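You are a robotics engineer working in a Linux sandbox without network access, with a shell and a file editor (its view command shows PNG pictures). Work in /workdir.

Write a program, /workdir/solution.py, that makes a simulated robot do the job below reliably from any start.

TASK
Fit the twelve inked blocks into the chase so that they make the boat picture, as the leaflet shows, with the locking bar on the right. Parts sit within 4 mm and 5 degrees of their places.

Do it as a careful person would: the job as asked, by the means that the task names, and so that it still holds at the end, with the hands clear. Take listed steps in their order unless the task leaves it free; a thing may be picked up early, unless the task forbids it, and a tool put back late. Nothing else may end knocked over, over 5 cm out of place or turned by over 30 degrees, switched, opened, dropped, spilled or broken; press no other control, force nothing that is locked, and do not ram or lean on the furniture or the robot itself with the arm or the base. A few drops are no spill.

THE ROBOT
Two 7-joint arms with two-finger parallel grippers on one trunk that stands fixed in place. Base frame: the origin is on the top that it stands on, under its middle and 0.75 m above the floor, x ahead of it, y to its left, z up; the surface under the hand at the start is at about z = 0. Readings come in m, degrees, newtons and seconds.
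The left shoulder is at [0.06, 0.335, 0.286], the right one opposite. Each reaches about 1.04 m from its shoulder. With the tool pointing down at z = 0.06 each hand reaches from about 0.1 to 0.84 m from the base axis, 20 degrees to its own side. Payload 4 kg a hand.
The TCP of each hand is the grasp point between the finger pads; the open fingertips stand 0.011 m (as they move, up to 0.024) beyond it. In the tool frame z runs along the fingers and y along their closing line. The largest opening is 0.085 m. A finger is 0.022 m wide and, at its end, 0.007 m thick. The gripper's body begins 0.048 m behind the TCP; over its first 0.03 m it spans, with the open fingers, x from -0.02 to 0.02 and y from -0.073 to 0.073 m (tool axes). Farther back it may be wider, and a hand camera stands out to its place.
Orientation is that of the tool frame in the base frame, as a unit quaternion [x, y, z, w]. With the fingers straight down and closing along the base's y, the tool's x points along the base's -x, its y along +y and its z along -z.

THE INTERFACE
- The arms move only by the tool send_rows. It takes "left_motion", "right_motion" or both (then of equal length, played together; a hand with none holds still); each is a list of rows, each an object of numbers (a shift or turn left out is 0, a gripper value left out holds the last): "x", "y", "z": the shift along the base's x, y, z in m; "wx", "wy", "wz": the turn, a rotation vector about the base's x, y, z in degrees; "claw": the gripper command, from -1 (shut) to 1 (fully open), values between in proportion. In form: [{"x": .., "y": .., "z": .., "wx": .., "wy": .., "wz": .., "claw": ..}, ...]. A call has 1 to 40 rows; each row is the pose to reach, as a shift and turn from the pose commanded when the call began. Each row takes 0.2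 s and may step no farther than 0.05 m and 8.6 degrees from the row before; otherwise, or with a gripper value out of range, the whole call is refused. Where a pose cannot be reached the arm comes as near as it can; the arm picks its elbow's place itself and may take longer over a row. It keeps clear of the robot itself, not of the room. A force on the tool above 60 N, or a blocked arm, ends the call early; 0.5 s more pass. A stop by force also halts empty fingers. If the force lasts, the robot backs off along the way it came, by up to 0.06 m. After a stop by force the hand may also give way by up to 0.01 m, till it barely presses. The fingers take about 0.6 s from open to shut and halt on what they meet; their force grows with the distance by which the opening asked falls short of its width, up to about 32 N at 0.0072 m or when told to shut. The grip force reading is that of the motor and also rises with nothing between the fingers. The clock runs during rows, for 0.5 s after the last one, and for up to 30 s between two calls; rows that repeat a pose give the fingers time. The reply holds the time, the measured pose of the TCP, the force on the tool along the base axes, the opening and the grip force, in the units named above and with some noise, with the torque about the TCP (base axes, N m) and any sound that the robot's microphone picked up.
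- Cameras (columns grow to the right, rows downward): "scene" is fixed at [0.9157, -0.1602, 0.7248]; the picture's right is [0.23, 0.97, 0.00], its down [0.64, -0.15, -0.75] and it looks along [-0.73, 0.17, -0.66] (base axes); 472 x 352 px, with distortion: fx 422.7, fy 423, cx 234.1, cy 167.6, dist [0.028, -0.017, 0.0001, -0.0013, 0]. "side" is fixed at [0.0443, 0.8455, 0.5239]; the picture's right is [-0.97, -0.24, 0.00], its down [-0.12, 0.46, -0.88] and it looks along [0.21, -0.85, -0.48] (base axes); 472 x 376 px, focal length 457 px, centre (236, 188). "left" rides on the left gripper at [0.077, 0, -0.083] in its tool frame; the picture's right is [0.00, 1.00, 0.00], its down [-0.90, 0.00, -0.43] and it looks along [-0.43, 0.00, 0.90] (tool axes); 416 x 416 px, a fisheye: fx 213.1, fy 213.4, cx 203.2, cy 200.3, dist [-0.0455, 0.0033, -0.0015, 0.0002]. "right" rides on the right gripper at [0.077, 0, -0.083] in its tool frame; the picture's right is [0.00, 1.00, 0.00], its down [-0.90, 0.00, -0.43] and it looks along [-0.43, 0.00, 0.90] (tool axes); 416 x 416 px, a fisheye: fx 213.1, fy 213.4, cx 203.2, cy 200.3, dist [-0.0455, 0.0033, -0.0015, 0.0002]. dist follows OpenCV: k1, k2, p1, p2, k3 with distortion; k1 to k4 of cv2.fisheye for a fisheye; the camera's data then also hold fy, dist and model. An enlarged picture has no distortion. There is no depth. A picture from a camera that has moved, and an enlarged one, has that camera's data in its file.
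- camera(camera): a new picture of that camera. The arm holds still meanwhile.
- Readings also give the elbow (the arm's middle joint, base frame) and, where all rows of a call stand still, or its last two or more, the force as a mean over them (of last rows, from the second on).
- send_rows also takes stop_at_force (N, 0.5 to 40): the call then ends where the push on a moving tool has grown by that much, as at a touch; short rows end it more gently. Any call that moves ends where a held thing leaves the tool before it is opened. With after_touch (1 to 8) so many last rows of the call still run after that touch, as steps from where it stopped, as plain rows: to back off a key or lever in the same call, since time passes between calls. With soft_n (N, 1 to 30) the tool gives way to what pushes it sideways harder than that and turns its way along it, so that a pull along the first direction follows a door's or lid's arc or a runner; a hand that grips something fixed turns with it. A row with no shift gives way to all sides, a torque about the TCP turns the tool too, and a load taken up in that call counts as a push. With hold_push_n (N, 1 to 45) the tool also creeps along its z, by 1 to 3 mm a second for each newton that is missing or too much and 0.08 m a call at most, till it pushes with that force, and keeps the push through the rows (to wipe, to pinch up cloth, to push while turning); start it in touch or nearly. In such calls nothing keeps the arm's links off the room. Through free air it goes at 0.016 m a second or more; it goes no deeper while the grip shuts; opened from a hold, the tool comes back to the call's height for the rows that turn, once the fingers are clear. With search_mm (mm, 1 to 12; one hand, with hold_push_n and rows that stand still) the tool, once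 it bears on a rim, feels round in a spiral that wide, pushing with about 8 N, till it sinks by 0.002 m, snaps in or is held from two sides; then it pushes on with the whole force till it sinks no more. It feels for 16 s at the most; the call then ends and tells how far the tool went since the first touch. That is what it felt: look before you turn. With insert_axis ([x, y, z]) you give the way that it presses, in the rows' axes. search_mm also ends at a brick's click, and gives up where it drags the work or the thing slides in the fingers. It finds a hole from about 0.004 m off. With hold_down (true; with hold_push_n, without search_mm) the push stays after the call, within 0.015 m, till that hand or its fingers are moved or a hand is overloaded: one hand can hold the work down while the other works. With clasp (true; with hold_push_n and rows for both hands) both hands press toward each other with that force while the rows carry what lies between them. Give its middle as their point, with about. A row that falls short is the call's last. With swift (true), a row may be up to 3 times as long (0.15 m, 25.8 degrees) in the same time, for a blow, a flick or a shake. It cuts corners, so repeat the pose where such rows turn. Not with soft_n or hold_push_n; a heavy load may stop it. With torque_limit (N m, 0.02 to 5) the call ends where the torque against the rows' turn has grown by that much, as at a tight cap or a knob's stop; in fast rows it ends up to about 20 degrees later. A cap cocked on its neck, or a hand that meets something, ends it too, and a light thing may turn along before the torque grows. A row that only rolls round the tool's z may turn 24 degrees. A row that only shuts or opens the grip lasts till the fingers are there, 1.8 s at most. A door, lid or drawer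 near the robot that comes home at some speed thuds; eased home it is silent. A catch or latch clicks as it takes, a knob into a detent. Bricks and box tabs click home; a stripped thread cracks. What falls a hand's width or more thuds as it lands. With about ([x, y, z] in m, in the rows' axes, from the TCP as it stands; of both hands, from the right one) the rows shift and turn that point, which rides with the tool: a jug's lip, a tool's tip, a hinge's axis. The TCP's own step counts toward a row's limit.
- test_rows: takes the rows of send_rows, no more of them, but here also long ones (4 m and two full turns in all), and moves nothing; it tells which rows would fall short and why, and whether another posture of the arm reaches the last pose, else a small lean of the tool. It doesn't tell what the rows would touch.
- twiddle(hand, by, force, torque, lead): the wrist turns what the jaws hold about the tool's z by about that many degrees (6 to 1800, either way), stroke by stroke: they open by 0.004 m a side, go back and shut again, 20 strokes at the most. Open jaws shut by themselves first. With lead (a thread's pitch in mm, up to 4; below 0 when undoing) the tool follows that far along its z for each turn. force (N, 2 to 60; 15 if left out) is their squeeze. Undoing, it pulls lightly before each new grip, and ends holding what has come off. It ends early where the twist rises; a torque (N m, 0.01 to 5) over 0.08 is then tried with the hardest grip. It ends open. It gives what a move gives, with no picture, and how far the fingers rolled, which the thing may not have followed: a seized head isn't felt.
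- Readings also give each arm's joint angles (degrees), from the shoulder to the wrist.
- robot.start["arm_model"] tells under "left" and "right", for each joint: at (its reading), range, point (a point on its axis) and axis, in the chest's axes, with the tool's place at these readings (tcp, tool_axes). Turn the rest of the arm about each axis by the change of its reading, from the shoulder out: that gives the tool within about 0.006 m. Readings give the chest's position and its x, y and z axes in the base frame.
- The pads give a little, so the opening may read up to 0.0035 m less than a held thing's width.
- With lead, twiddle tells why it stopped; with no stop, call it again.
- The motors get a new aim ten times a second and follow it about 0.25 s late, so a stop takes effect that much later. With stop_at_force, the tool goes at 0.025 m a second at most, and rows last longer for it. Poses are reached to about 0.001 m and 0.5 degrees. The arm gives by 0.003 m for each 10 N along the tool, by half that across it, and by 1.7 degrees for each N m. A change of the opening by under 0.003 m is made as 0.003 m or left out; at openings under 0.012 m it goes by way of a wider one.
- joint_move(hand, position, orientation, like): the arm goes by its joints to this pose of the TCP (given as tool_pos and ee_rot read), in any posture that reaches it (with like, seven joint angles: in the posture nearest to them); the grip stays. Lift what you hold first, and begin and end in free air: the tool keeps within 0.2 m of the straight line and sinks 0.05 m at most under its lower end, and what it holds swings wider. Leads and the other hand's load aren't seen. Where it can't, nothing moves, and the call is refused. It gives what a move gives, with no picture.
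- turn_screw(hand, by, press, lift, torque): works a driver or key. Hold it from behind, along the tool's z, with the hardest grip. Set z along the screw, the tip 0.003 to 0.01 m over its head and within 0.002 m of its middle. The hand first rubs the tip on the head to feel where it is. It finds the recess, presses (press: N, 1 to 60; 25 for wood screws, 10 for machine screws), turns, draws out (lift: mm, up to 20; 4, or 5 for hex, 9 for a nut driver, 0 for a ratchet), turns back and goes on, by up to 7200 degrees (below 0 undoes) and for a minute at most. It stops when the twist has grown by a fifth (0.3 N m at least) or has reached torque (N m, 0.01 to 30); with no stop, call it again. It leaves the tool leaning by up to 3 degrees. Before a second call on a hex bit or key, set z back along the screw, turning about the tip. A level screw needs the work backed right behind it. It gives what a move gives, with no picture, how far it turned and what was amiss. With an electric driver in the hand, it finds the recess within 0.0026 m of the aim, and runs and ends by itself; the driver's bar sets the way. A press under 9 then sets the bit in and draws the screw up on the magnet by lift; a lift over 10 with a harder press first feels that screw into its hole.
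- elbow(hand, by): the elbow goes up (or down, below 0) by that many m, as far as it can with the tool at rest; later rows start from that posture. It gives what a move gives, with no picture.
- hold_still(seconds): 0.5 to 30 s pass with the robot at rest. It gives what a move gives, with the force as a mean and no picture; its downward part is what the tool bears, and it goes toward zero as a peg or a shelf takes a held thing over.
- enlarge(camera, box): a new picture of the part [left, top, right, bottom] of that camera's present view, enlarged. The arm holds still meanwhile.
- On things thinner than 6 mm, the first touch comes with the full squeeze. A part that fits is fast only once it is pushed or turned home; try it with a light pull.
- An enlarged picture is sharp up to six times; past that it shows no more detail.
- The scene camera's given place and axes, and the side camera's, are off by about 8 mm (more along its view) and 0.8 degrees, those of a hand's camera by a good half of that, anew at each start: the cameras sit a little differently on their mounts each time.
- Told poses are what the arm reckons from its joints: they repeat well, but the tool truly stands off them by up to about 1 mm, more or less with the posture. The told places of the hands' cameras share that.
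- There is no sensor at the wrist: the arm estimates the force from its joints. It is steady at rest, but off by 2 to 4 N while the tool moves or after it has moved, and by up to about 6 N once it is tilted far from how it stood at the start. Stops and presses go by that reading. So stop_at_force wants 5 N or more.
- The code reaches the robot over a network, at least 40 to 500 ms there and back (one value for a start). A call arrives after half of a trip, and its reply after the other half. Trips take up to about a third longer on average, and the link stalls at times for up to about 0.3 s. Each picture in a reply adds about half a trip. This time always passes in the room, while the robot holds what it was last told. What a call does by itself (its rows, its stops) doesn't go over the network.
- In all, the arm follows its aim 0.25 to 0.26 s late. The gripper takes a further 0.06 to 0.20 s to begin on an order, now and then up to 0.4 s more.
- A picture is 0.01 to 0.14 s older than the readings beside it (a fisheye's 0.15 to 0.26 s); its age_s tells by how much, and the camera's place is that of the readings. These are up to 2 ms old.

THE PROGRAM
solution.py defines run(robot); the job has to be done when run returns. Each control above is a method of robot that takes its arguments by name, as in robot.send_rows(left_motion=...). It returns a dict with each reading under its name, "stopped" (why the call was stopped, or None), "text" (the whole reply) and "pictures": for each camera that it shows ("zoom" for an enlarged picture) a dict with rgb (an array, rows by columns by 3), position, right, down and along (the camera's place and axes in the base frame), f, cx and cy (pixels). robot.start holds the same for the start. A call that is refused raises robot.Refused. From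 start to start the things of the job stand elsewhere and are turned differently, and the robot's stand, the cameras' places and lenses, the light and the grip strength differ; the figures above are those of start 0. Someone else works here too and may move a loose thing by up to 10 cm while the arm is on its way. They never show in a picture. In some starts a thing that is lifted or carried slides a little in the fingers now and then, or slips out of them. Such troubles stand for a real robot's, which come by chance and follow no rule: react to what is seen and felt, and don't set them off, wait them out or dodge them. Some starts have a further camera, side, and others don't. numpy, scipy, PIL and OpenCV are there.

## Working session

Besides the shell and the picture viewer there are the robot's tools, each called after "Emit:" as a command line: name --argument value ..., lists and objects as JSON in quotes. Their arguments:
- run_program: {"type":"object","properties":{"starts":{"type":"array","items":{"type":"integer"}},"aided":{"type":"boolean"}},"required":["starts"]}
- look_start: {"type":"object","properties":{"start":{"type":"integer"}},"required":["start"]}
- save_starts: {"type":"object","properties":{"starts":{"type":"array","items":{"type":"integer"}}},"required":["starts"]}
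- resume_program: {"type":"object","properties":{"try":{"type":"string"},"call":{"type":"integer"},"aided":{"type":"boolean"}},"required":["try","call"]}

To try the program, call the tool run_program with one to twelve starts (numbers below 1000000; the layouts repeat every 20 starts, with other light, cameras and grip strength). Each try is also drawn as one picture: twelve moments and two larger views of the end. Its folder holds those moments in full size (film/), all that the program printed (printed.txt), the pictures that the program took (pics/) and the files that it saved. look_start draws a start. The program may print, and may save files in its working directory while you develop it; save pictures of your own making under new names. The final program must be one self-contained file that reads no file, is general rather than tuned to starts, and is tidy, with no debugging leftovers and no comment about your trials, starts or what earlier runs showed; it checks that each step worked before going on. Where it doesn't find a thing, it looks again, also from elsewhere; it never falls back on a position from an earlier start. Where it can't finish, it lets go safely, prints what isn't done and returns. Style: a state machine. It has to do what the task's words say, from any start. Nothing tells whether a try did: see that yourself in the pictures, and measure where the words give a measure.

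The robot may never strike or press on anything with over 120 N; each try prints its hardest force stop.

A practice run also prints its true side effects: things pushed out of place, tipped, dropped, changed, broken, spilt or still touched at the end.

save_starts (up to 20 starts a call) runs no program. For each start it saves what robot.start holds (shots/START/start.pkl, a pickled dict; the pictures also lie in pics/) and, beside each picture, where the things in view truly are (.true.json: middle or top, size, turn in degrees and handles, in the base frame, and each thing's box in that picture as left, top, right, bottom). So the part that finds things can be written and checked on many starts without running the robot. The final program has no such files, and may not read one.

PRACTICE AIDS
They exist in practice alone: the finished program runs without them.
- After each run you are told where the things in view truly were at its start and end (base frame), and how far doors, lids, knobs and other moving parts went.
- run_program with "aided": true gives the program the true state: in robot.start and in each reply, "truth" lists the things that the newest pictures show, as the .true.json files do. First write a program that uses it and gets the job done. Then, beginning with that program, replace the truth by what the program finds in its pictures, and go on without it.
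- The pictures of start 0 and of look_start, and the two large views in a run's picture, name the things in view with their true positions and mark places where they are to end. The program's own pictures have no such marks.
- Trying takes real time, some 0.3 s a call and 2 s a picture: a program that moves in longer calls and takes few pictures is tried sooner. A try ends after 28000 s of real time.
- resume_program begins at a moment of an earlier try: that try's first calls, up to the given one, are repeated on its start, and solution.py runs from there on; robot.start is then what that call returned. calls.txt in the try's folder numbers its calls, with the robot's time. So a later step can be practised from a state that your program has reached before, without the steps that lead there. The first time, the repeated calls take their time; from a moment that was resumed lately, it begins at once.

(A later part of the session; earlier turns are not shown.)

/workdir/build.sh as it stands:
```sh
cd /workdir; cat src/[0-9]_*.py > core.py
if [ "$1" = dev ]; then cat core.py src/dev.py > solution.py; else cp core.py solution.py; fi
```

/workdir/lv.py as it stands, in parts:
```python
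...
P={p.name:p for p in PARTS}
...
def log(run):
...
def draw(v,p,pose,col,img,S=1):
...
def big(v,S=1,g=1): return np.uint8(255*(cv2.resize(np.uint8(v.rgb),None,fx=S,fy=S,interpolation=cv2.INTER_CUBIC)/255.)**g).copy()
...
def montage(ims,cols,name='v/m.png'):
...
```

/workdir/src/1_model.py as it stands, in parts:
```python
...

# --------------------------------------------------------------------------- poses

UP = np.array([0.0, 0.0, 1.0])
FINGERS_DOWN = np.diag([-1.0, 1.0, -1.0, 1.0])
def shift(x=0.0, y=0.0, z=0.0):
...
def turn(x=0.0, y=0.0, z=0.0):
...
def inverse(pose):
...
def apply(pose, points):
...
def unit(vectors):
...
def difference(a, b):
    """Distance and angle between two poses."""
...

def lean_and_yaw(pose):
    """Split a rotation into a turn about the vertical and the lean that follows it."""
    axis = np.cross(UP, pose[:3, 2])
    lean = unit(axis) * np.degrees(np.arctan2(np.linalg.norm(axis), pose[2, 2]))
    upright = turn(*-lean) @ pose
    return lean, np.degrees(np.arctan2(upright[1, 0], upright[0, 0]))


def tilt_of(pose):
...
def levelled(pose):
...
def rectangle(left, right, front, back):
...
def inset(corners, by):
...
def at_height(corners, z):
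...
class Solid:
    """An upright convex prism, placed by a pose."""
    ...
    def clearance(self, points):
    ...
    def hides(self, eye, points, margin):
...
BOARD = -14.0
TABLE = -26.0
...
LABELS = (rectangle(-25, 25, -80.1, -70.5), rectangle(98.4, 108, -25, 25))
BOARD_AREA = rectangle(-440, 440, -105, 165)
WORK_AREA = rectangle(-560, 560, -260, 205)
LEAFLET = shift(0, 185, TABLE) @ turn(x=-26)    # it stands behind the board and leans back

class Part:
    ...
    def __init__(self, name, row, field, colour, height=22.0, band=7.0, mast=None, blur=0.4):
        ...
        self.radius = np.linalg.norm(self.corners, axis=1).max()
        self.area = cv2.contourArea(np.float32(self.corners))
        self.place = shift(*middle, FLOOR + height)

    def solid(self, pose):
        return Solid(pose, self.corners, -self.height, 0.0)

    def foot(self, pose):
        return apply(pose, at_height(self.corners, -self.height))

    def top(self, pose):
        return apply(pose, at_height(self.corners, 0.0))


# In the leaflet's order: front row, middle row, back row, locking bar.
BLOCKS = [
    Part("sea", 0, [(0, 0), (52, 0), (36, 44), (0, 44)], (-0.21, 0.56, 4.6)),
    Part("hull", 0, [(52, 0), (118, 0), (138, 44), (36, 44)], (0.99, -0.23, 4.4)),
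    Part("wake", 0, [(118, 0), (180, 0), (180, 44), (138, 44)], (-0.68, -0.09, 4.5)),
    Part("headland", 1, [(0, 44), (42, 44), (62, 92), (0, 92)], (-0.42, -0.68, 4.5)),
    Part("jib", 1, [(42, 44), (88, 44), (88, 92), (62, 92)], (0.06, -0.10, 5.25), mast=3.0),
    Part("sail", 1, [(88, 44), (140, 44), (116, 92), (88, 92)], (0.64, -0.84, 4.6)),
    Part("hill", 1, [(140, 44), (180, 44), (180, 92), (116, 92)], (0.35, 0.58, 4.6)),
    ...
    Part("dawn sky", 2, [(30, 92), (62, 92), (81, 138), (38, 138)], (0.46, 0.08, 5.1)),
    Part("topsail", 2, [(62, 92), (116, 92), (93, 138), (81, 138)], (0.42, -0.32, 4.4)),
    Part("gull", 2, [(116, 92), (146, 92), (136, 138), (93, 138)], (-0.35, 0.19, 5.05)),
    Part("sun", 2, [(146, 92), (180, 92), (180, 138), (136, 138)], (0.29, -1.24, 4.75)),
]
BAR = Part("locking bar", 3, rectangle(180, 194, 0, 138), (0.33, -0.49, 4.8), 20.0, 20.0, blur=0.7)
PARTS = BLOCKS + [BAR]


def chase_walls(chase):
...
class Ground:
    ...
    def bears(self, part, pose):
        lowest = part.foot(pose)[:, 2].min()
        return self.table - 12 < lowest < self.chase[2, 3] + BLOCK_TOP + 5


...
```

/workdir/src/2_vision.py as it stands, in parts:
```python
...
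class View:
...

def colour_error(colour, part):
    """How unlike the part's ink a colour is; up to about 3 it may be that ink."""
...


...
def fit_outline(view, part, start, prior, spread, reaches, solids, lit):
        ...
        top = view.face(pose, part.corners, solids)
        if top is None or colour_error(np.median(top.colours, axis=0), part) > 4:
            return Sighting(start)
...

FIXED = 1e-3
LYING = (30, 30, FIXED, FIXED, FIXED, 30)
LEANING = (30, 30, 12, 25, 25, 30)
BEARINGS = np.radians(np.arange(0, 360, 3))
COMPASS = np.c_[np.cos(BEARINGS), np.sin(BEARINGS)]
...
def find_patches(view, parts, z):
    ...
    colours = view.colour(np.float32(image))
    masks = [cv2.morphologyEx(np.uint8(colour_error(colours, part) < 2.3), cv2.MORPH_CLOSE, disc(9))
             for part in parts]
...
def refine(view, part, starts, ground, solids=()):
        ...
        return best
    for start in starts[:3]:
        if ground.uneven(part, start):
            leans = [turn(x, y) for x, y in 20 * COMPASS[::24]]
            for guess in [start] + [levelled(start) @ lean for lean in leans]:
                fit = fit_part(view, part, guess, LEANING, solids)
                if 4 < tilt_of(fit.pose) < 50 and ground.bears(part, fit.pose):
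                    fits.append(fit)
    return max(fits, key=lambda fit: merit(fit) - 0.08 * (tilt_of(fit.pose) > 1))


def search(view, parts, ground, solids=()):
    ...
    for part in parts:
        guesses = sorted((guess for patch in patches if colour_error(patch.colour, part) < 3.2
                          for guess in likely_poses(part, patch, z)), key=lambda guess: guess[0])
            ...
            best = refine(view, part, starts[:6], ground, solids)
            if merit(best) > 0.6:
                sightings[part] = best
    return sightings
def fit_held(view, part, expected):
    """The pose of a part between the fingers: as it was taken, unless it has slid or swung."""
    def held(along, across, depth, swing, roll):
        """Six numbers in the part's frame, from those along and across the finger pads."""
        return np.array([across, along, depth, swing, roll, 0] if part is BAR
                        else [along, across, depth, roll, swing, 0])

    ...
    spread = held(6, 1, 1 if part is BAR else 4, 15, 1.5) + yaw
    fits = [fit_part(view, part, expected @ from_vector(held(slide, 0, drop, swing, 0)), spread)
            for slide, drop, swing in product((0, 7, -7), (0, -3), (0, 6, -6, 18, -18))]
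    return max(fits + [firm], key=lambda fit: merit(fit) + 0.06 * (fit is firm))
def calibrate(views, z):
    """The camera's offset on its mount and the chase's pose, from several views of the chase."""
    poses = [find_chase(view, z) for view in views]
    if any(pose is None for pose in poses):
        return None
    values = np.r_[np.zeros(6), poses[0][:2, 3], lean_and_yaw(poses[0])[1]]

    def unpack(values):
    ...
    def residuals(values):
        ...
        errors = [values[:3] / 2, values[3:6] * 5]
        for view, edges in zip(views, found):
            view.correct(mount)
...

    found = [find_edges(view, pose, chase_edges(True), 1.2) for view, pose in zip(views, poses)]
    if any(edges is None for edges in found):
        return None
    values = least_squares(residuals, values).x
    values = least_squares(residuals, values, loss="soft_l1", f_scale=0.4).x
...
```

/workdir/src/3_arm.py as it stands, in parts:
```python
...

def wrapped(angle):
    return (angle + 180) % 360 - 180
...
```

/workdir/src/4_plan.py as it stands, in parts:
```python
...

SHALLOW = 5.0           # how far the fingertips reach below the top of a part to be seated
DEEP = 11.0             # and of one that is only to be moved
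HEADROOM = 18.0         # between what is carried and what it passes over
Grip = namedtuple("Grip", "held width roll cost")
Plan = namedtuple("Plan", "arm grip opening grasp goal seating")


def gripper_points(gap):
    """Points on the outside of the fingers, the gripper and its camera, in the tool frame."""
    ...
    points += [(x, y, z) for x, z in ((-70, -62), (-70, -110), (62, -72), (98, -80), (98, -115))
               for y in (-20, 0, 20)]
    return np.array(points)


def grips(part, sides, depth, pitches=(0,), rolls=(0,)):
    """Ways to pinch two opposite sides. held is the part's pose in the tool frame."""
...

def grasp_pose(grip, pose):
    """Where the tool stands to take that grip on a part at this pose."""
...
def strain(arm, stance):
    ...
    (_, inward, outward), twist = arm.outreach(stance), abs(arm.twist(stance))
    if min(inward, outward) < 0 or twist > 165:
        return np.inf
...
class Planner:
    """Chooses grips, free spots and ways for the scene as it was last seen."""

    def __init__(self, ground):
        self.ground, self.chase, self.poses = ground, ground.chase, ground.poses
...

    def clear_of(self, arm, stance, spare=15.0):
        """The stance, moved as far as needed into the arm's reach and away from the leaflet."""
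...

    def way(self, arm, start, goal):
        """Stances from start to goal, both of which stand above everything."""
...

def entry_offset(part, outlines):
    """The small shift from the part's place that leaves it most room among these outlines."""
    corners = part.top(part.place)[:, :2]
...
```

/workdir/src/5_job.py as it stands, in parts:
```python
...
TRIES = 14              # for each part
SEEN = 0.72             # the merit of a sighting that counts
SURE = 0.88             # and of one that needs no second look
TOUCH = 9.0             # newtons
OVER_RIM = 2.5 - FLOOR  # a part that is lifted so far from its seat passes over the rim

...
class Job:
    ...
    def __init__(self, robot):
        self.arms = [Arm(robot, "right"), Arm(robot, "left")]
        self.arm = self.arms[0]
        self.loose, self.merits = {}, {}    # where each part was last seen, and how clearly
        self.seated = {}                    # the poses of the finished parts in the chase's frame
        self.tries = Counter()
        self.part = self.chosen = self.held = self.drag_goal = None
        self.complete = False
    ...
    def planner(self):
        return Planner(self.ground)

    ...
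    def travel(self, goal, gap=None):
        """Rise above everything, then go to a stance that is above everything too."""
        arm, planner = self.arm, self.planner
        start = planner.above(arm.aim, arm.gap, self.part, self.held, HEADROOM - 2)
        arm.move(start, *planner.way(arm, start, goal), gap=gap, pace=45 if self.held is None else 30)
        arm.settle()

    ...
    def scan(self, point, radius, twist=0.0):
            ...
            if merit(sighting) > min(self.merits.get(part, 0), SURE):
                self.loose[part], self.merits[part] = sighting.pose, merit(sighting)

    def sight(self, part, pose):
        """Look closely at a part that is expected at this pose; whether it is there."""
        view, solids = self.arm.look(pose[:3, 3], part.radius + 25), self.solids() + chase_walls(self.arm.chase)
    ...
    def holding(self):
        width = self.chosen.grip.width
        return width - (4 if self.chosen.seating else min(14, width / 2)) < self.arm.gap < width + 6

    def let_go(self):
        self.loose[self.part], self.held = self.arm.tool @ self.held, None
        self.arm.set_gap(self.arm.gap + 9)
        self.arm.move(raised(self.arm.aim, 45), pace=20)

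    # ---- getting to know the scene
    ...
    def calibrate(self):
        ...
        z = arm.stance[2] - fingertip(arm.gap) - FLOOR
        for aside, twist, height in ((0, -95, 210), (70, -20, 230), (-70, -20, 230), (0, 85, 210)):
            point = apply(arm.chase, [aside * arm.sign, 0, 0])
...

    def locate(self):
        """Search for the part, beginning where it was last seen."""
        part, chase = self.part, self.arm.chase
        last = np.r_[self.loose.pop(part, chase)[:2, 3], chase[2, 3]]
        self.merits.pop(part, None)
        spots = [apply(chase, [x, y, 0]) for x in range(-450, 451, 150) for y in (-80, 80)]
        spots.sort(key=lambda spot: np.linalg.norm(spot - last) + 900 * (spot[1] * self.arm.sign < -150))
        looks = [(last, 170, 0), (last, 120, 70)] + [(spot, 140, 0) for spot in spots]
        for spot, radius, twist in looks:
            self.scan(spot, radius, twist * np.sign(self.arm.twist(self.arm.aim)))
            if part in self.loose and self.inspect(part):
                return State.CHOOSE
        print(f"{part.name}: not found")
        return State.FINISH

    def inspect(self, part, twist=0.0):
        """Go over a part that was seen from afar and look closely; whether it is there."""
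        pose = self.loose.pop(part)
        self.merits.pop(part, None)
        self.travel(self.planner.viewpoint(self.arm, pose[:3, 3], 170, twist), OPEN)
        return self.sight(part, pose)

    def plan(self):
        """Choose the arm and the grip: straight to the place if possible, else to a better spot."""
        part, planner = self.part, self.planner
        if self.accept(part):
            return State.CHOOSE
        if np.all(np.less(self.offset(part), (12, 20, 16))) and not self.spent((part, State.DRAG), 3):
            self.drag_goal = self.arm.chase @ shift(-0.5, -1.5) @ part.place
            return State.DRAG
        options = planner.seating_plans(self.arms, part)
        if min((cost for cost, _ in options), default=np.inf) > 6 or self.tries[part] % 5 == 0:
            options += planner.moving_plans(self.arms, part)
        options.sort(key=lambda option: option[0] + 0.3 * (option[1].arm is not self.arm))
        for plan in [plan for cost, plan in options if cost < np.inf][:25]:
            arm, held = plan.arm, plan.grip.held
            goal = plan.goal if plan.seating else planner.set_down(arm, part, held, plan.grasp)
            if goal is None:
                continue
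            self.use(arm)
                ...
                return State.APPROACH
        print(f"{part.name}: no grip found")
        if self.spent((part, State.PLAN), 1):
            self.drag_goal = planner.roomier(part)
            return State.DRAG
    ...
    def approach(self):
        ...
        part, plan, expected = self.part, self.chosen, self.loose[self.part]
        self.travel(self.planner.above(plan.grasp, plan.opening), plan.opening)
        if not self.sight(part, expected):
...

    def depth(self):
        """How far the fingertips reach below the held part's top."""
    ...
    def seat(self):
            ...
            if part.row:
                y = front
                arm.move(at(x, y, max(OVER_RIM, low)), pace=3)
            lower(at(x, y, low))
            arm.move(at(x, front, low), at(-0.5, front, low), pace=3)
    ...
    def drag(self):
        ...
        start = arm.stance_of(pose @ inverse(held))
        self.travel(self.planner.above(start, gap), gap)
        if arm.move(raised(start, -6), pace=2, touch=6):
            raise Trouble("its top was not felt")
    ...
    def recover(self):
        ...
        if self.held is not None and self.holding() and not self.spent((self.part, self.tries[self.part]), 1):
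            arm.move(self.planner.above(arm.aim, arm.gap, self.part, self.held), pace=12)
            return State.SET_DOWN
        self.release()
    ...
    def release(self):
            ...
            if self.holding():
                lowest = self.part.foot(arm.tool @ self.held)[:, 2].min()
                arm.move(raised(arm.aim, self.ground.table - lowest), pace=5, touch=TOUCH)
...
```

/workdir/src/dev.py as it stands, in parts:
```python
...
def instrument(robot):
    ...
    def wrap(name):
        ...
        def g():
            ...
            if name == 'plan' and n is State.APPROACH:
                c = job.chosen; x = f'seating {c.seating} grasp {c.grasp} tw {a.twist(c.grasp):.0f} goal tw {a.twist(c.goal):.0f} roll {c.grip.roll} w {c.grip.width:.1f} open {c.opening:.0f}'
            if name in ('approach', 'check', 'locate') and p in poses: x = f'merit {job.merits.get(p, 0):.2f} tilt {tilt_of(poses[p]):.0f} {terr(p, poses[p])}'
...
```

```bash
cd /workdir && cp -r src src_008 && python - <<'E'
def sub(f,a,b):
    s=open(f).read(); assert s.count(a)==1,(f,s.count(a),a); open(f,'w').write(s.replace(a,b))
def between(f,a,b,new):
    s=open(f).read(); i=s.index(a); j=s.index(b,i) if b else len(s); open(f,'w').write(s[:i]+new+s[j:])
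M,V,A,Pn,J=['src/'+n for n in('1_model.py','2_vision.py','3_arm.py','4_plan.py','5_job.py')]

# ---------------- model
sub(M,'''def lean_and_yaw(pose):
    """Split a rotation into a turn about the vertical and the lean that follows it."""
    axis = np.cross(UP, pose[:3, 2])
    lean = unit(axis) * np.degrees(np.arctan2(np.linalg.norm(axis), pose[2, 2]))
''','''def swing(a, b):
    """The shortest rotation vector that brings one direction onto the other."""
    axis = np.cross(a, b) + [1e-7, 0, 0]
    return unit(axis) * np.degrees(np.arctan2(np.linalg.norm(axis), a @ b))


def lean_and_yaw(pose):
    """Split a rotation into a turn about the vertical and the lean that follows it."""
    lean = swing(UP, pose[:3, 2])
''')
sub(M,'''        self.place = shift(*middle, FLOOR + height)
''','''        self.place = shift(*middle, FLOOR + height)
        self.middle = -height / 2 * UP
        self.vertices = np.r_[at_height(self.corners, 0.0), at_height(self.corners, -height)]
''')
sub(M,'''        self.area = cv2.contourArea(np.float32(self.corners))
''','')
sub(M,'''    def foot(self, pose):
        return apply(pose, at_height(self.corners, -self.height))

    def top(self, pose):
        return apply(pose, at_height(self.corners, 0.0))
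''','''    def top(self, pose):
        return apply(pose, self.vertices[:4])

    def heights(self, pose):
        return apply(pose, self.vertices)[:, 2]
''')
sub(M,'''        lowest = part.foot(pose)[:, 2].min()
        return self.table - 12 < lowest < self.chase[2, 3] + BLOCK_TOP + 5
''','''        return self.table - 12 < part.heights(pose).min() < self.chase[2, 3] + BLOCK_TOP + 5

    def taken(self, part, pose):
        """Whether another part is known to be there."""
        spots = apply(pose, [part.middle, (0, 0, 0)])
        return any(other.solid(self.poses[other]).clearance(spots).min() < 3
                   for other in self.neighbours(part, pose, 90))
''')
sub(M,'(-0.21, 0.56, 4.6)','(-0.26, 0.56, 4.6)'); sub(M,'(0.99, -0.23, 4.4)','(0.96, -0.22, 4.45)')
sub(M,'(0.64, -0.84, 4.6)','(0.66, -0.89, 4.6)'); sub(M,'(0.42, -0.32, 4.4)','(0.40, -0.28, 4.45)')
sub(M,'(0.29, -1.24, 4.75)','(0.23, -1.2, 4.8)'); sub(M,'(0.06, -0.10, 5.25)','(0.06, -0.10, 5.3)')
sub(M,'''PARTS = BLOCKS + [BAR]
''','''PARTS = BLOCKS + [BAR]
WOOD = np.array([0.23, -0.37, 4.6])
''')
sub(M,'''BOARD_AREA = rectangle(-440, 440, -105, 165)
''','''BOARD_AREA = rectangle(-440, 440, -105, 165)
TRIM = 8.0              # the board's wooden edging
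''')

# ---------------- vision
between(V,'def colour_error','# ---------------------------------------------------------------------------','''def colour_error(colour, wanted):
    """How unlike the wanted one a colour is; up to about 3 it may be the same."""
    red, blue, bright = np.moveaxis(colour - wanted, -1, 0)
    hue, strength = unit(wanted[:2]), np.linalg.norm(wanted[:2])
    paler = (red * hue[0] + blue * hue[1]) / (0.05 + 0.17 * strength)
    other = (blue * hue[0] - red * hue[1]) / (0.05 + 0.06 * strength)
    return np.sqrt(paler ** 2 + other ** 2 + (bright / 0.3) ** 2)


''')
sub(V,'axis=0), part) > 4','axis=0), part.colour) > 4'); sub(V,'colour_error(colours, part) < 2.3','colour_error(colours, part.colour) < 2.3')
sub(V,'colour_error(patch.colour, part) < 3.2','colour_error(patch.colour, part.colour) < 3.2')
sub(V,'''LEANING = (30, 30, 12, 25, 25, 30)
''','')
sub(V,'''FIXED = 1e-3
''','''SEEN = 0.72             # the merit of a sighting that counts
SURE = 0.88             # and of one that needs no second look
FIXED = 1e-3
''')
sub(V,'''    for start in starts[:3]:
        if ground.uneven(part, start):
            leans = [turn(x, y) for x, y in 20 * COMPASS[::24]]
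            for guess in [start] + [levelled(start) @ lean for lean in leans]:
                fit = fit_part(view, part, guess, LEANING, solids)
                if 4 < tilt_of(fit.pose) < 50 and ground.bears(part, fit.pose):
                    fits.append(fit)
    return max(fits, key=lambda fit: merit(fit) - 0.08 * (tilt_of(fit.pose) > 1))
''','''    leans = [(8, 0), (-8, 0)] if part is BAR else 20 * COMPASS[::24]
    spread = (30, 30, 12, 25, FIXED if part is BAR else 25, 30)     # one view hides the bar's roll
    for start in starts[:3]:
        if ground.uneven(part, start):
            for guess in [start] + [levelled(start) @ turn(*lean) for lean in leans]:
                fit = fit_part(view, part, guess, spread, solids)
                if (tilt_of(fit.pose) < 50 and ground.bears(part, fit.pose)
                        and merit(fit) > max(merit(best) + 0.08, 0.8)):
                    fits.append(fit)
    return max(fits, key=merit)
''')
sub(V,'''            if merit(best) > 0.6:
''','''            if merit(best) > (SURE if ground.taken(part, best.pose) else 0.6):
''')
sub(V,'''    poses = [find_chase(view, z) for view in views]
    if any(pose is None for pose in poses):
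        return None
    values = np.r_[np.zeros(6), poses[0][:2, 3], lean_and_yaw(poses[0])[1]]
''','''    seen = [(view, pose) for view in views if (pose := find_chase(view, z)) is not None]
    if len(seen) < len(views) - 1:
        return None
    found = [find_edges(view, pose, chase_edges(True), 1.2) for view, pose in seen]
    first = seen[0][1]
    values = np.r_[np.zeros(6), first[:2, 3], lean_and_yaw(first)[1]]
''')
sub(V,'for view, edges in zip(views, found):','for (view, _), edges in zip(seen, found):')
sub(V,'''    found = [find_edges(view, pose, chase_edges(True), 1.2) for view, pose in zip(views, poses)]
    if any(edges is None for edges in found):
        return None
''','')
sub(V,'def held(along, across, depth, swing, roll):','def held(along, across, depth, pitch, roll):')
sub(V,'''depth, swing, roll, 0] if part is BAR
                        else [along, across, depth, roll, swing, 0])''','''depth, pitch, roll, 0] if part is BAR
                        else [along, across, depth, roll, pitch, 0])''')
sub(V,'drop, swing, 0)), spread)\n            for slide, drop, swing in','drop, pitch, 0)), spread)\n            for slide, drop, pitch in')
s=open(V).read().rstrip('\n')+'''


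# --------------------------------------------------------------------------- fallen parts
# A part that has fallen may lie on any face. It is found by laying its whole body, with the
# ink and the bare wood, over several pictures.

Skin = namedtuple("Skin", "points normals areas inked")


def skin_of(part, spacing):
    """Points all over the part's surface, about its middle."""
    def band(side, upper, lower):
        start, end = part.corners[side], part.corners[(side + 1) % 4]
        return np.r_[at_height([end, start], upper), at_height([start, end], lower)]

    faces = [(part.vertices[:4], True), (part.vertices[:3:-1], part is BAR)]
    faces += [(band(side, 0.0, -part.band), True) for side in range(4)]
    faces += [(band(side, -part.band, -part.height), False) for side in range(4) if part is not BAR]
    rows = []
    for (p, q, r, s), inked in faces:
        counts = [max(1, round(np.linalg.norm(edge) / 2 / spacing)) for edge in (q - p + r - s, s - p + r - q)]
        for a, b in product(*[(np.arange(count) + 0.5) / count for count in counts]):
            near, far = p + (q - p) * a, s + (r - s) * a
            normal = np.cross((q - p) * (1 - b) + (r - s) * b, far - near) / np.prod(counts)
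            rows.append((near + (far - near) * b - part.middle, unit(normal), np.linalg.norm(normal), inked))
    return Skin(*(np.array(column) for column in zip(*rows)))


class Evidence:
    """How much each pixel of a view speaks for bare wood and for a part's ink (-1 to 1)."""

    def __init__(self, view, part, ground):
        self.view, self.part = view, part
        self.pixel = view.pixel_size(view.camera[:3, 2] * (ground.board - view.eye[2]) / view.camera[2, 2] + view.eye)
        self.ink = min(1.0, 0.1 + (np.linalg.norm(part.colour[:2]) / 0.35) ** 2)    # grey says little
        colours = view.colour(np.float32(cv2.medianBlur(np.uint8(view.rgb), 3)))
        colours[..., 2] = np.maximum(colours[..., 2], 4.4)                          # nor does shade
        wood, ink = (colour_error(colours * [1, 1, 0.5], (wanted - 0.1 * UP) * [1, 1, 0.5])
                     for wanted in (WOOD, part.colour))
        self.maps = np.clip(1.5 * np.array([np.minimum(1.9, ink + 0.4) - wood if self.ink > 0.9 else 1.9 - wood,
                                            np.minimum(2.2, wood + 0.4) - ink]), -1, 1)
        self.maps[1] = np.minimum(self.maps[1], self.ink)
        known = self.known_wood(ground)
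        self.maps[0][known] = np.minimum(self.maps[0][known], 0)
        if colour_error(WOOD, part.colour) < 4:
            self.maps[1][known] = np.minimum(self.maps[1][known], 0)
        rows, columns = np.mgrid[:view.rgb.shape[0]:4, :view.rgb.shape[1]:4]
        rays = at_height((np.c_[columns.ravel(), rows.ravel()] - view.centre) / view.focal, 1.0)
        points = apply(view.camera, 300 * rays)
        hidden = np.any([solid.hides(view.eye, points, 2.0) for solid in view.fingers], axis=0)
        self.maps *= 1 - cv2.resize(np.float32(hidden.reshape(rows.shape)), view.rgb.shape[1::-1])

    def known_wood(self, ground):
        """The pixels at which other things of a wooden colour are known to be."""
        mask = np.zeros(self.view.rgb.shape[:2], np.uint8)

        def paint(points, value=1):
            if self.view.local(points)[:, 2].min() > 20:
                cv2.fillConvexPoly(mask, cv2.convexHull(np.int32(self.view.project(points))), value)

        outer, inner = inset(BOARD_AREA, -2), inset(BOARD_AREA, TRIM + 2)
        for i in range(4):
            pieces = np.linspace(np.c_[outer[i - 1], inner[i - 1]].T, np.c_[outer[i], inner[i]].T, 20)
            for ends in zip(pieces, pieces[1:]):
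                paint(apply(ground.chase, np.r_[at_height(np.r_[ends], BOARD), at_height(np.r_[ends], TABLE)]))
        for label in LABELS:
            paint(apply(ground.chase, at_height(inset(label, -2), 0.0)))
        others = [(other, pose) for other, pose in ground.poses.items() if other is not self.part]
        for other, pose in others:
            paint(apply(pose, other.middle + 1.1 * (other.vertices - other.middle)))
        for other, pose in others:
            if colour_error(WOOD, other.colour) > 4:
                paint(other.top(pose), 0)
        return mask > 0

    def blurred(self, by):
        return np.pad([cv2.GaussianBlur(layer, (0, 0), by / self.pixel) for layer in self.maps],
                      ((0, 0), (1, 1), (1, 1)))

    def read(self, maps, layer, points):
        pixels = np.clip(self.view.project(points) + 1.5, 0, np.array(maps.shape[:0:-1]) - 1).astype(int)
        return maps[layer, pixels[..., 1], pixels[..., 0]]

    def weigh(self, maps, skin, rotations, middles):
        """For each pose of the body, the evidence that it covers, and the most that it could."""
        points = skin.points @ rotations.transpose(0, 2, 1) + middles[:, None]
        rays = self.view.eye - points
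        facing = np.maximum((rays * (skin.normals @ rotations.transpose(0, 2, 1))).sum(2), 0)
        weights = skin.areas * facing / (rays ** 2).sum(2) ** 1.5
        return ((weights * self.read(maps, skin.inked.astype(int), points)).sum(1),
                weights @ np.where(skin.inked, self.ink, 1.0))

    def bears_out(self, pose):
        """The share of the part's body that the picture shows at this pose."""
        covered, most = self.weigh(self.blurred(0.5), skin_of(self.part, 3.0), pose[None, :3, :3],
                                   apply(pose, self.part.middle)[None])
        return covered[0] / most[0]

    def suspects(self, z):
        """Points at that height where the picture shows unexplained wood or ink."""
        mask = cv2.morphologyEx(np.uint8(self.maps.max(0) > 0.5), cv2.MORPH_CLOSE, disc(3))
        mask = cv2.morphologyEx(mask, cv2.MORPH_OPEN, disc(int(7 / self.pixel)))
        _, _, stats, centres = cv2.connectedComponentsWithStats(mask)
        rays = at_height((centres - self.view.centre) / self.view.focal, 1.0)
        return [along_ray(self.view, shift(*apply(self.view.camera, ray)), z)[:3, 3]
                for ray, area in zip(rays[1:], stats[1:, 4] * self.pixel ** 2) if 200 < area < 9000]


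def fit_body(views, part, point, ground):
    """The part's pose near a point, in whatever way it lies, and the share that is borne out."""
    evidence = [Evidence(view, part, ground) for view in views]
    random = np.random.default_rng(0)
    reach = np.arange(-1, 1.01, 0.1)
    grid = point + np.array(list(product(reach * part.radius, reach * part.radius, reach * 30))) + 15 * UP
    filled = sum(each.read(np.maximum(*each.blurred(6.0))[None], 0, grid) for each in evidence)
    middle = grid[filled > filled.max() - 0.15 * len(views)].mean(0)
    rotations = Rotation.random(3000, random_state=random).as_matrix()
    middles = np.tile(middle, (len(rotations), 1))
    for spacing, keep, step, rounds in ((7, 150, 4.0, 3), (6, 50, 2.5, 4), (4, 12, 1.3, 6), (3, 4, 0.6, 8)):
        skin, maps = skin_of(part, spacing), [each.blurred(spacing / 3) for each in evidence]

        def scores(rotations, middles):
            return sum(each.weigh(layers, skin, rotations, middles)[0] for each, layers in zip(evidence, maps))

        best = np.argsort(-scores(rotations, middles))[:keep]
        rotations, middles = rotations[best], middles[best]
        for _ in range(rounds):
            count = 1200 // keep // (1 + (spacing < 5))
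            changes = random.normal(0, step, (keep, count, 6)) * random.uniform(0, 1, (keep, count, 6)) ** 2 * 2
            changes[:, 0] = 0
            spins = changes[..., 3:] / [part.radius, 12 if part is BAR else part.radius, part.radius]
            rotations = np.repeat(rotations, count, 0) @ Rotation.from_rotvec(spins.reshape(-1, 3)).as_matrix()
            middles = (middles[:, None] + changes[..., :3]).reshape(-1, 3)
            values = scores(rotations, middles).reshape(keep, count)
            best = np.arange(keep) * count + values.argmax(1)
            rotations, middles = rotations[best], middles[best]
    pose = shift(*middles[values.max(1).argmax()])
    pose[:3, :3] = rotations[values.max(1).argmax()]
    pose = pose @ turn(y=180 * (part is BAR and pose[2, 2] < 0)) @ shift(*-part.middle)
    return pose, np.mean([each.bears_out(pose) for each in evidence])
'''
open(V,'w').write(s)

# ---------------- planner
between(Pn,'SHALLOW =','def gripper_points','''SHALLOW = 5.0           # how far the fingertips reach below the top of a part to be seated
HEADROOM = 12.0         # between what is carried and what it passes over
LEAN = 46.0             # of the tool, to turn a part over
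Grip = namedtuple("Grip", "held width roll cost")
Plan = namedtuple("Plan", "arm grip opening grasp goal rest")


''')
sub(Pn,'''               for y in (-20, 0, 20)]
''','''               for y in (-20, 0, 20)]
    points += [(x, y, z) for x, y in 55 * COMPASS[::15] for z in (-150, -230, -WRIST)]
''')
between(Pn,'def grips(','def grasp_pose','''def side_pinch(part, sides):
    """How two opposite sides can be pinched: a frame between them with y across them,
    their distance, and the angle between them."""
    near, far = (part.corners[[side, (side + 1) % 4]] for side in sides)
    skew = np.degrees(np.arccos(np.clip(-part.normals[sides[0]] @ part.normals[sides[1]], -1, 1)))
    closing = unit(part.normals[sides[1]] - part.normals[sides[0]])
    across = np.array([closing[1], -closing[0]])
    low = max((face @ across).min() for face in (near, far))
    high = min((face @ across).max() for face in (near, far))
    margin = min(9.0, (high - low) / 2)
    offset = np.clip(0.0, low + margin, high - margin)
    reached = []
    for face in (near, far):
        face = face[np.argsort(face @ across)]
        reached.append(np.interp([offset - 11, offset + 11], face @ across, face @ closing))
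    centre = offset * across + (reached[1].max() + reached[0].min()) / 2 * closing
    frame = shift(*centre, part.middle[2]) @ turn(z=np.degrees(np.arctan2(across[1], across[0])))
    return frame, reached[1].max() - reached[0].min(), skew


def seating_grips(part):
    """The grips by the top few millimetres. held is the part's pose in the tool frame."""
    frame, width, _ = side_pinch(part, (1, 3) if part is BAR else (0, 2))
    back = part.height / 2 - SHALLOW + fingertip(width)
    return [Grip(inverse(frame @ turn(z=flip) @ shift(z=back) @ FINGERS_DOWN), width, 0, 0.0)
            for flip in (0, 180)]


def moving_grips(part, pose):
    """Grips on any two opposite faces of a part at this pose, with the tool leaning or not."""
    pinches = [side_pinch(part, (0, 2)), side_pinch(part, (1, 3)),
               (shift(*part.middle) @ turn(x=90), part.height, 0.0)]
    body = part.solid(np.eye(4))
    for frame, width, skew in pinches:
        up = (pose @ frame)[2, :3]
        if skew > 28 or width > OPEN - 12 or abs(up[1]) > 0.72:
            continue
        upright = np.degrees(np.arctan2(up[0], up[2]))
        for pitch, flip in product((0, 15, -15, 25, -25, 35, -35, LEAN, -LEAN), (0, 180)):
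            axis = frame @ turn(y=upright + pitch) @ turn(z=flip)
            inside = (body.clearance(apply(axis, np.arange(70.0)[:, None] * UP)) < 0).sum()
            for back, roll in [(0, 0), (0, 10), (0, -10), (0, 18), (0, -18), (4, 0), (7, 0), (11, 0)]:
                if 4 <= inside - back <= 55:
                    cost = skew / 8 + (pitch / 20) ** 2 + (roll / 8) ** 2 + max(11 - inside + back, 0) / 3
                    held = inverse(axis @ shift(z=back + fingertip(width)) @ FINGERS_DOWN)
                    yield Grip(held, width, roll, cost + back / 20)


def rests(part, grip):
    """Ways to put a gripped part down: (cost, its pose over the origin). The cost counts how
    often it would still have to be turned. A block may be let go aslant, to fall upright."""
    sides = (1, 2) if part is BAR else (2, 1)
    faces = [(-UP, 0), (UP, 0 if part is BAR else 2)]
    faces += [(np.r_[normal, 0], sides[side % 2]) for side, normal in enumerate(part.normals)]
    for normal, turns in faces:
        flat = turn(*swing(normal, -UP))
        upright = swing((flat @ inverse(grip.held))[:3, 2], -UP)
        lean = np.linalg.norm(upright)
        slant = np.clip(lean - LEAN, 0, 0 if part is BAR else 8 if turns else 42)
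        pose = turn(*slant * unit(upright)) @ flat @ shift(*-part.middle)
        pose = shift(z=-part.heights(pose).min()) @ pose
        clear = apply(pose @ inverse(grip.held), gripper_points(grip.width + 9))[:, 2].min() > 1.5
        if clear and lean - slant < LEAN + 8:
            yield 25 * turns + slant / 15 + ((lean - slant) / 40) ** 2, pose


''')
between(Pn,'    def __init__(self, ground):','    def clear_of','''    def __init__(self, ground, part):
        self.ground, self.part = ground, part
        self.others = {other: pose for other, pose in ground.poses.items() if other is not part}
        chase = ground.chase
        self.leaflet = Solid(chase @ LEAFLET, rectangle(-900, 900, 0, 500), -50, 330)
        self.things = chase_walls(chase) + [other.solid(pose) for other, pose in self.others.items()]
        self.solids = self.things + [
            self.leaflet, Solid(chase, OUTSIDE, BOARD, FLOOR),
            Solid(chase, BOARD_AREA, TABLE, BOARD), Solid(chase, 9 * BOARD_AREA, -99, TABLE)]

    def room(self, stance, gap):
        """The distance from the gripper to the nearest thing except the part."""
        points = apply(pose_of(stance), gripper_points(gap))
        return min(solid.clearance(points).min() for solid in self.solids)

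''')
sub(Pn,'"""Chooses grips, free spots and ways for the scene as it was last seen."""','"""Chooses grips, free spots and ways for one part, in the scene as it was last seen."""')
between(Pn,'    def way(self','\ndef entry_offset','''    def above(self, stance, gap, held=None, spare=HEADROOM):
        """The stance, raised till the gripper and what it holds stand above everything."""
        points, poses = gripper_points(gap), self.ground.poses
        if held is not None:
            points, poses = np.r_[points, apply(held, self.part.vertices)], self.others
        ceiling = max([part.heights(pose).max() for part, pose in poses.items()]
                      + [self.ground.chase[2, 3] + BLOCK_TOP])
        return raised(stance, max(ceiling + spare - apply(pose_of(stance), points)[:, 2].min(), 0))

    def way(self, arm, start, goal, gap, held=None):
        """Stances that lead from the start up, and over everything to above the goal."""
        spare = HEADROOM + 6 * (held is None)
        ends = [self.above(end, gap, held, spare) for end in (start, goal)]
        return [ends[0], *(self.clear_of(arm, self.above(step, gap, held, spare))
                           for step in subdivided(ends, 90.0, 24.0)[:-1]), ends[1]]

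    def viewpoint(self, arm, point, height, twist=0.0):
        """A stance whose camera looks down on the point from that height. The tool leans
        only where the point lies too near the shoulder or too far from it."""
        outward = unit(point[:2] - arm.shoulder[:2])
        options = []
        for lean in (0, 10, 20, 30, -10, -20):
            stance = arm.upright(point, twist)
            stance[3:5] = lean * np.array([-outward[1], outward[0]])
            stance[:3] -= pose_of(stance)[:3, :3] @ (arm.camera[:3, 3] + [-0.24 * height, 0, height])
            cleared = self.clear_of(arm, stance, 25)
            options.append((np.linalg.norm(cleared - stance) / height + abs(lean) / 100, cleared))
        return min(options, key=lambda option: option[0])[1]

    def free_spots(self):
        """Places on the board with room round them for the part and the fingers."""
        spots, radius = [], self.part.radius
        for x, y in product(range(-390, 391, 30), range(-45, 106, 30)):
            pose = self.ground.chase @ shift(x, y, BOARD)
            room = min([self.ground.beyond(OUTSIDE, pose)] + [
                np.linalg.norm(place[:2, 3] - pose[:2, 3]) - other.radius
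                for other, place in self.others.items()]) - radius
            if room > 0 and self.ground.beyond(BOARD_AREA, pose) < -radius:
                spots.append((max(25 - room, 0) / 4, pose))
        return spots

    def grasps(self, arms, grips):
        """Each arm's grasps with room for the fingers, as (cost, plan without a goal)."""
        for arm, grip in product(arms, grips):
            grasp = arm.stance_of(grasp_pose(grip, self.ground.poses[self.part]))
            cost = grip.cost + strain(arm, grasp)
            for play, extra in ((7.0, 0.0), (4.0, 1.5), (2.5, 4.0)) if cost < np.inf else ():
                opening = min(grip.width + 2 * play + abs(grip.roll) / 3, OPEN)
                if self.room(grasp, opening) > 1.5:
                    yield cost + extra, Plan(arm, grip, opening, grasp, None, None)
                    break

    def seating_plans(self, arms):
        """Plans that take the part straight to its place."""
        if tilt_of(self.ground.poses[self.part]) < 8:
            for cost, plan in self.grasps(arms, seating_grips(self.part)):
                goal = plan.arm.stance_of(plan.arm.chase @ self.part.place @ inverse(plan.grip.held))
                yield cost + strain(plan.arm, goal), plan._replace(goal=goal)

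    def moving_plans(self, arms):
        """Plans that turn the part or take it to a better spot; their goals are chosen later."""
        for cost, plan in self.grasps(arms, moving_grips(self.part, self.ground.poses[self.part])):
            for more, rest in rests(self.part, plan.grip):
                yield cost + more + 9, plan._replace(rest=rest)

    def set_down(self, arm, held, rest, start):
        """The best stance to put the held part down at, so that it can be taken again."""
        options = []
        for cost, spot in self.free_spots():
            cost += 3 * strain(arm, arm.upright(spot[:3, 3] + 40 * UP))
            for yaw in range(-135, 181, 45) if cost < np.inf else ():
                goal = arm.stance_of(spot @ turn(z=yaw) @ rest @ inverse(held))
                options.append((cost + strain(arm, goal) + abs(yaw) / 90 * (tilt_of(rest) < 45)
                                + np.linalg.norm(goal - start) / 150, goal))
        for cost, goal in sorted(options, key=lambda option: option[0]):
            if cost < np.inf and self.room(goal, 2 * np.abs(apply(held, self.part.vertices)[:, 1]).max() + 9) > 1:
                return goal
        return None

    def roomier(self):
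        """A pose close by where the part would have more room round it."""
        part = self.part
        outline = sample_lines([(part.corners[i - 1], part.corners[i], 0, 0) for i in range(4)], 4.0)
        outline = at_height(outline.points, 2 - part.height)
        start = self.ground.poses[part]
        return max((shift(*distance * direction) @ start for distance in (20, 12, 6) for direction in COMPASS[::10]),
                   key=lambda pose: min(thing.clearance(apply(pose, outline)).min() for thing in self.things))

''')
sub(Pn,'''    if min(inward, outward) < 0 or twist > 165:''','''    if min(inward, outward) < 0 or twist > 165 or np.linalg.norm(stance[3:5]) > LEAN + 10:''')
sub(Pn,'''def set_down(self, arm, held, rest, start):''','''def set_down(self, arm, held, width, rest, start):''')
sub(Pn,'''self.room(goal, 2 * np.abs(apply(held, self.part.vertices)[:, 1]).max() + 9) > 1:''','''self.room(goal, width + 9) > 1:''')

# ---------------- job
sub(J,'''SEEN = 0.72             # the merit of a sighting that counts
SURE = 0.88             # and of one that needs no second look
''','')
sub(J,'return Planner(self.ground)','return Planner(self.ground, self.part)')
sub(J,'''        """Rise above everything, then go to a stance that is above everything too."""
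        arm, planner = self.arm, self.planner
        start = planner.above(arm.aim, arm.gap, self.part, self.held, HEADROOM - 2)
        arm.move(start, *planner.way(arm, start, goal), gap=gap, pace=45 if self.held is None else 30)
''','''        """Rise above everything and go to the stance, or to above it."""
        arm = self.arm
        way = self.planner.way(arm, arm.aim, goal, arm.gap if gap is None else gap, self.held)
        arm.move(*way, gap=gap, pace=45 if self.held is None else 30)
''')
sub(J,'''                self.loose[part], self.merits[part] = sighting.pose, merit(sighting)

''','''                self.loose[part], self.merits[part] = sighting.pose, merit(sighting)
        return view

''')
sub(J,'''(4 if self.chosen.seating else min(14, width / 2))''','''(4 if self.chosen.rest is None else min(14, width / 2))''')
sub(J,'''        self.loose[self.part], self.held = self.arm.tool @ self.held, None
        self.arm.set_gap(self.arm.gap + 9)
        self.arm.move(raised(self.arm.aim, 45), pace=20)
''','''        arm = self.arm
        self.loose[self.part], self.held = arm.tool @ self.held, None
        arm.set_gap(arm.gap + 9)
        arm.move(backed(arm.aim, 45), pace=15)
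''')
sub(A,'''def wrapped(angle):''','''def backed(stance, by):
    return np.r_[apply(pose_of(stance), [0, 0, -by]), stance[3:]]


def wrapped(angle):''')
sub(J,'''((0, -95, 210), (70, -20, 230), (-70, -20, 230), (0, 85, 210))''','''((0, -95, 220), (70, -20, 250), (-45, -20, 270), (0, 85, 220))''')
between(J,'    def locate(self):','    def inspect(','''    def locate(self):
        """Search for the part, beginning where it was last seen."""
        part, chase = self.part, self.arm.chase
        last = np.r_[self.loose.get(part, chase)[:2, 3], chase[2, 3]]
        spots = [apply(chase, [x, y, 0]) for x in range(-450, 451, 150) for y in (-80, 80)]
        spots.sort(key=lambda spot: np.linalg.norm(spot - last) + 900 * (spot[1] * self.arm.sign < -150))
        examined = []
        for spot, radius, twist in [(last, 170, 0), (last, 130, 70)] + [(spot, 140, 0) for spot in spots]:
            self.forget(part)
            view = self.scan(spot, radius, twist * np.sign(self.arm.twist(self.arm.aim)))
            if self.merits.get(part, 0) > SURE:
                return State.CHOOSE
            points = Evidence(view, part, self.ground).suspects(chase[2, 3])
            points.sort(key=lambda point: np.linalg.norm(point - last))
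            for point in ([self.loose[part][:3, 3]] if part in self.loose else []) + points[:3]:
                if all(np.linalg.norm(point - other) > 25 for other in examined):
                    examined.append(point)
                    if self.ground.holds(shift(*point)) and self.examine(point):
                        return State.CHOOSE
        print(f"{part.name}: not found")
        return State.FINISH

    def forget(self, part):
        self.merits.pop(part, None)
        return self.loose.pop(part, None)

    def examine(self, point):
        """Look at a point from three sides; whether the part lies there, on whatever face."""
        arm, part, views = self.arm, self.part, []
        self.forget(part)
        for twist in np.array([100, 0, -100]) * (1 if arm.twist(arm.aim) > 0 else -1):
            self.travel(self.planner.viewpoint(arm, point, 230, twist), OPEN)
            views.append(arm.look(point, part.radius + 45))
        pose, share = fit_body(views, part, point, self.ground)
        if share > LIKELY and self.ground.bears(part, pose):
            self.loose[part], self.merits[part] = pose, SURE
        return part in self.loose

''')
sub(J,'''        pose = self.loose.pop(part)
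        self.merits.pop(part, None)
        self.travel(''','''        pose = self.forget(part)
        self.travel(''')
sub(V,'''FIXED = 1e-3
''','''LIKELY = 0.6            # the share of a fallen part's body that must be borne out
FIXED = 1e-3
''')
between(J,'        options = planner.seating_plans','        print(f"{part.name}: no grip found")','''        options = list(planner.seating_plans(self.arms))
        if min((cost for cost, _ in options), default=np.inf) > 6:
            options += planner.moving_plans(self.arms)
        options.sort(key=lambda option: option[0] + 0.3 * (option[1].arm is not self.arm))
        failed = Counter()
        for cost, plan in options:
            arm, grip, kind = plan.arm, plan.grip, (plan.arm, cost // 12)
            if cost == np.inf or failed[kind] > 5:
                continue
            failed[kind] += 1
            goal = plan.goal if plan.rest is None else planner.set_down(
                arm, grip.held, grip.width, plan.rest, plan.grasp)
            if goal is None:
                continue
            self.use(arm)
            if arm.can_follow([*planner.way(arm, arm.aim, backed(plan.grasp, 25), plan.opening), plan.grasp,
                               *planner.way(arm, plan.grasp, goal, grip.width, grip.held), goal]):
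                self.chosen = plan._replace(goal=goal)
                return State.APPROACH
''')
sub(J,'planner.roomier(part)','planner.roomier()')
between(J,'        self.travel(self.planner.above(plan.grasp, plan.opening), plan.opening)','    def depth(self)','''        self.travel(backed(plan.grasp, 25), plan.opening)
        if not (tilt_of(expected) < (8 if part is BAR else 45) and self.sight(part, expected)):
            view = self.arm.look(apply(expected, part.middle), part.radius + 25)
            if Evidence(view, part, self.ground).bears_out(expected) < LIKELY - 0.15:
                print(f"{part.name}: not where it was")
                return State.LOCATE
        grasp = self.arm.stance_of(grasp_pose(plan.grip, self.loose[part]), self.arm.twist(plan.grasp))
        distance, angle = difference(expected, self.loose[part])
        if distance > 10 or angle > 7 or self.planner.room(grasp, plan.opening) < 1:
            return State.CHOOSE
        self.chosen = plan._replace(grasp=grasp)
        return State.GRASP

    def grasp(self):
        arm, part, plan = self.arm, self.part, self.chosen
        arm.move(raised(plan.grasp, 15), pace=10)
        if not arm.move(plan.grasp, pace=5, touch=TOUCH) or arm.stance[2] - plan.grasp[2] > 2.5:
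            raise Trouble("the fingers came down on something")
        arm.set_gap(plan.grip.width + 1, plan.grip.width - 3, 0)
        if not self.holding():
            raise Trouble("the fingers did not shut on it")
        tip = inverse(arm.tool) @ grasp_pose(plan.grip, self.loose[part])
        self.held = shift(tip[0, 3], 0, tip[2, 3]) @ plan.grip.held
        arm.move(self.planner.above(arm.aim, arm.gap, self.held), pace=12)
        if not self.holding():
            raise Trouble("it slipped out of the fingers")
        return State.CARRY if plan.rest is None else State.SET_DOWN

    def set_down(self):
        """Put the held part on a free spot of the board."""
        arm, part, plan = self.arm, self.part, self.chosen
        goal = plan.goal if plan.rest is not None else self.planner.set_down(
            arm, self.held, plan.grip.width, shift(z=part.height), arm.aim)
        if goal is None:
            raise Trouble("there is no free spot for it")
        self.travel(goal)
        if not self.holding():
            raise Trouble("it slipped out of the fingers")
        arm.move(raised(goal, -1), pace=5, touch=TOUCH)
        self.let_go()
        return State.CHOOSE if tilt_of(self.loose[part]) < 4 else State.LOCATE

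    def carry(self):
        """Bring the part over its place and measure how it hangs in the fingers."""
        arm, part = self.arm, self.part
        self.travel(self.chosen.goal)
        if not self.holding():
            raise Trouble("it slipped out of the fingers")
        expected = arm.tool @ self.held
        fit = fit_held(arm.look(expected[:3, 3], part.radius + 15), part, expected)
        if merit(fit) < 0.65:
            print(f"{part.name}: not seen clearly in the fingers")
            return State.SET_DOWN
        self.held = inverse(arm.tool) @ fit.pose
        if not 1.0 < self.depth() < (7.5 if part is BAR else 10) or tilt_of(fit.pose) > 15:
            print(f"{part.name}: hangs badly in the fingers")
            return State.SET_DOWN
        self.sight_chase(self.solids() + [part.solid(fit.pose)])
        return State.SEAT

''')
sub(J,'''                y = front
                arm.move(at(x, y, max(OVER_RIM, low)), pace=3)
''','''                arm.move(at(x, front, max(OVER_RIM, low)), pace=3)
                y = front + max((arm.stance - arm.aim)[:3] @ arm.chase[:3, 1] - 0.6, 0)
''')
sub(J,'''        self.travel(self.planner.above(start, gap), gap)
''','''        self.travel(start, gap)
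''')
sub(J,'''self.planner.above(arm.aim, arm.gap, self.part, self.held), pace=12)
            return''','''self.planner.above(arm.aim, arm.gap, self.held), pace=12)
            return''')
sub(J,'self.part.foot(arm.tool @ self.held)[:, 2].min()','self.part.heights(arm.tool @ self.held).min()')
sub('src/dev.py',"seating {c.seating}","rest {None if c.rest is None else round(tilt_of(c.rest))}")
sub('src/dev.py',"grasp {c.grasp} tw","grasp {c.grasp} goal {c.goal} tw")
E
sh build.sh dev; cat > t14.py <<'E'
from lv import *
ims=[]
for a in sys.argv[1:]:
    run,ns=a.split(':'); es=[log(run)[int(n)-1] for n in ns.split(',')]; vs=[view(e) for e in es]; e=es[0]
    p=P[e['part']]; g=ground(e); ev=Evidence(vs[0],p,g); pts=ev.suspects(26); c=np.array(e['truth'][tname(p)]['centre'])*1e3
    print(run,'suspects',np.array(pts).round(),'true',c)
    t0=time.time(); pose,share=fit_body(vs,p,min(pts,key=lambda q:np.linalg.norm(q-c)),g); print('  share %.2f'%share,terr(e,p,pose),'%.1fs'%(time.time()-t0))
    for v in vs:
        img=big(v,1,.8); draw(v,p,pose,(0,255,0),img); m=Evidence(v,p,g).maps
        ims+=[img,np.uint8(np.dstack([m[0],m[1],0*m[0]-1])*127+127)]
montage(ims,4)
E
python t14.py 008_start24:17,18 008_start30:38,40 008_start38:31,32
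```

```text
008_start24 suspects [[254. -18.  26.]] true [255. -14.  38.]
  share 0.95 [ 0.31  1.15  3.09 31.34  0.5 ] 1.9s
008_start30 suspects [[308.   7.  26.]] true [301.  11.  27.]
  share 0.96 [-1.61  1.78  9.14 -0.66 -9.61] 1.9s
008_start38 suspects [[ 142. -164.   26.]] true [ 142. -170.   17.]
  share 0.36 [ 2.86  6.66 10.19  3.78  5.89] 2.5s
```

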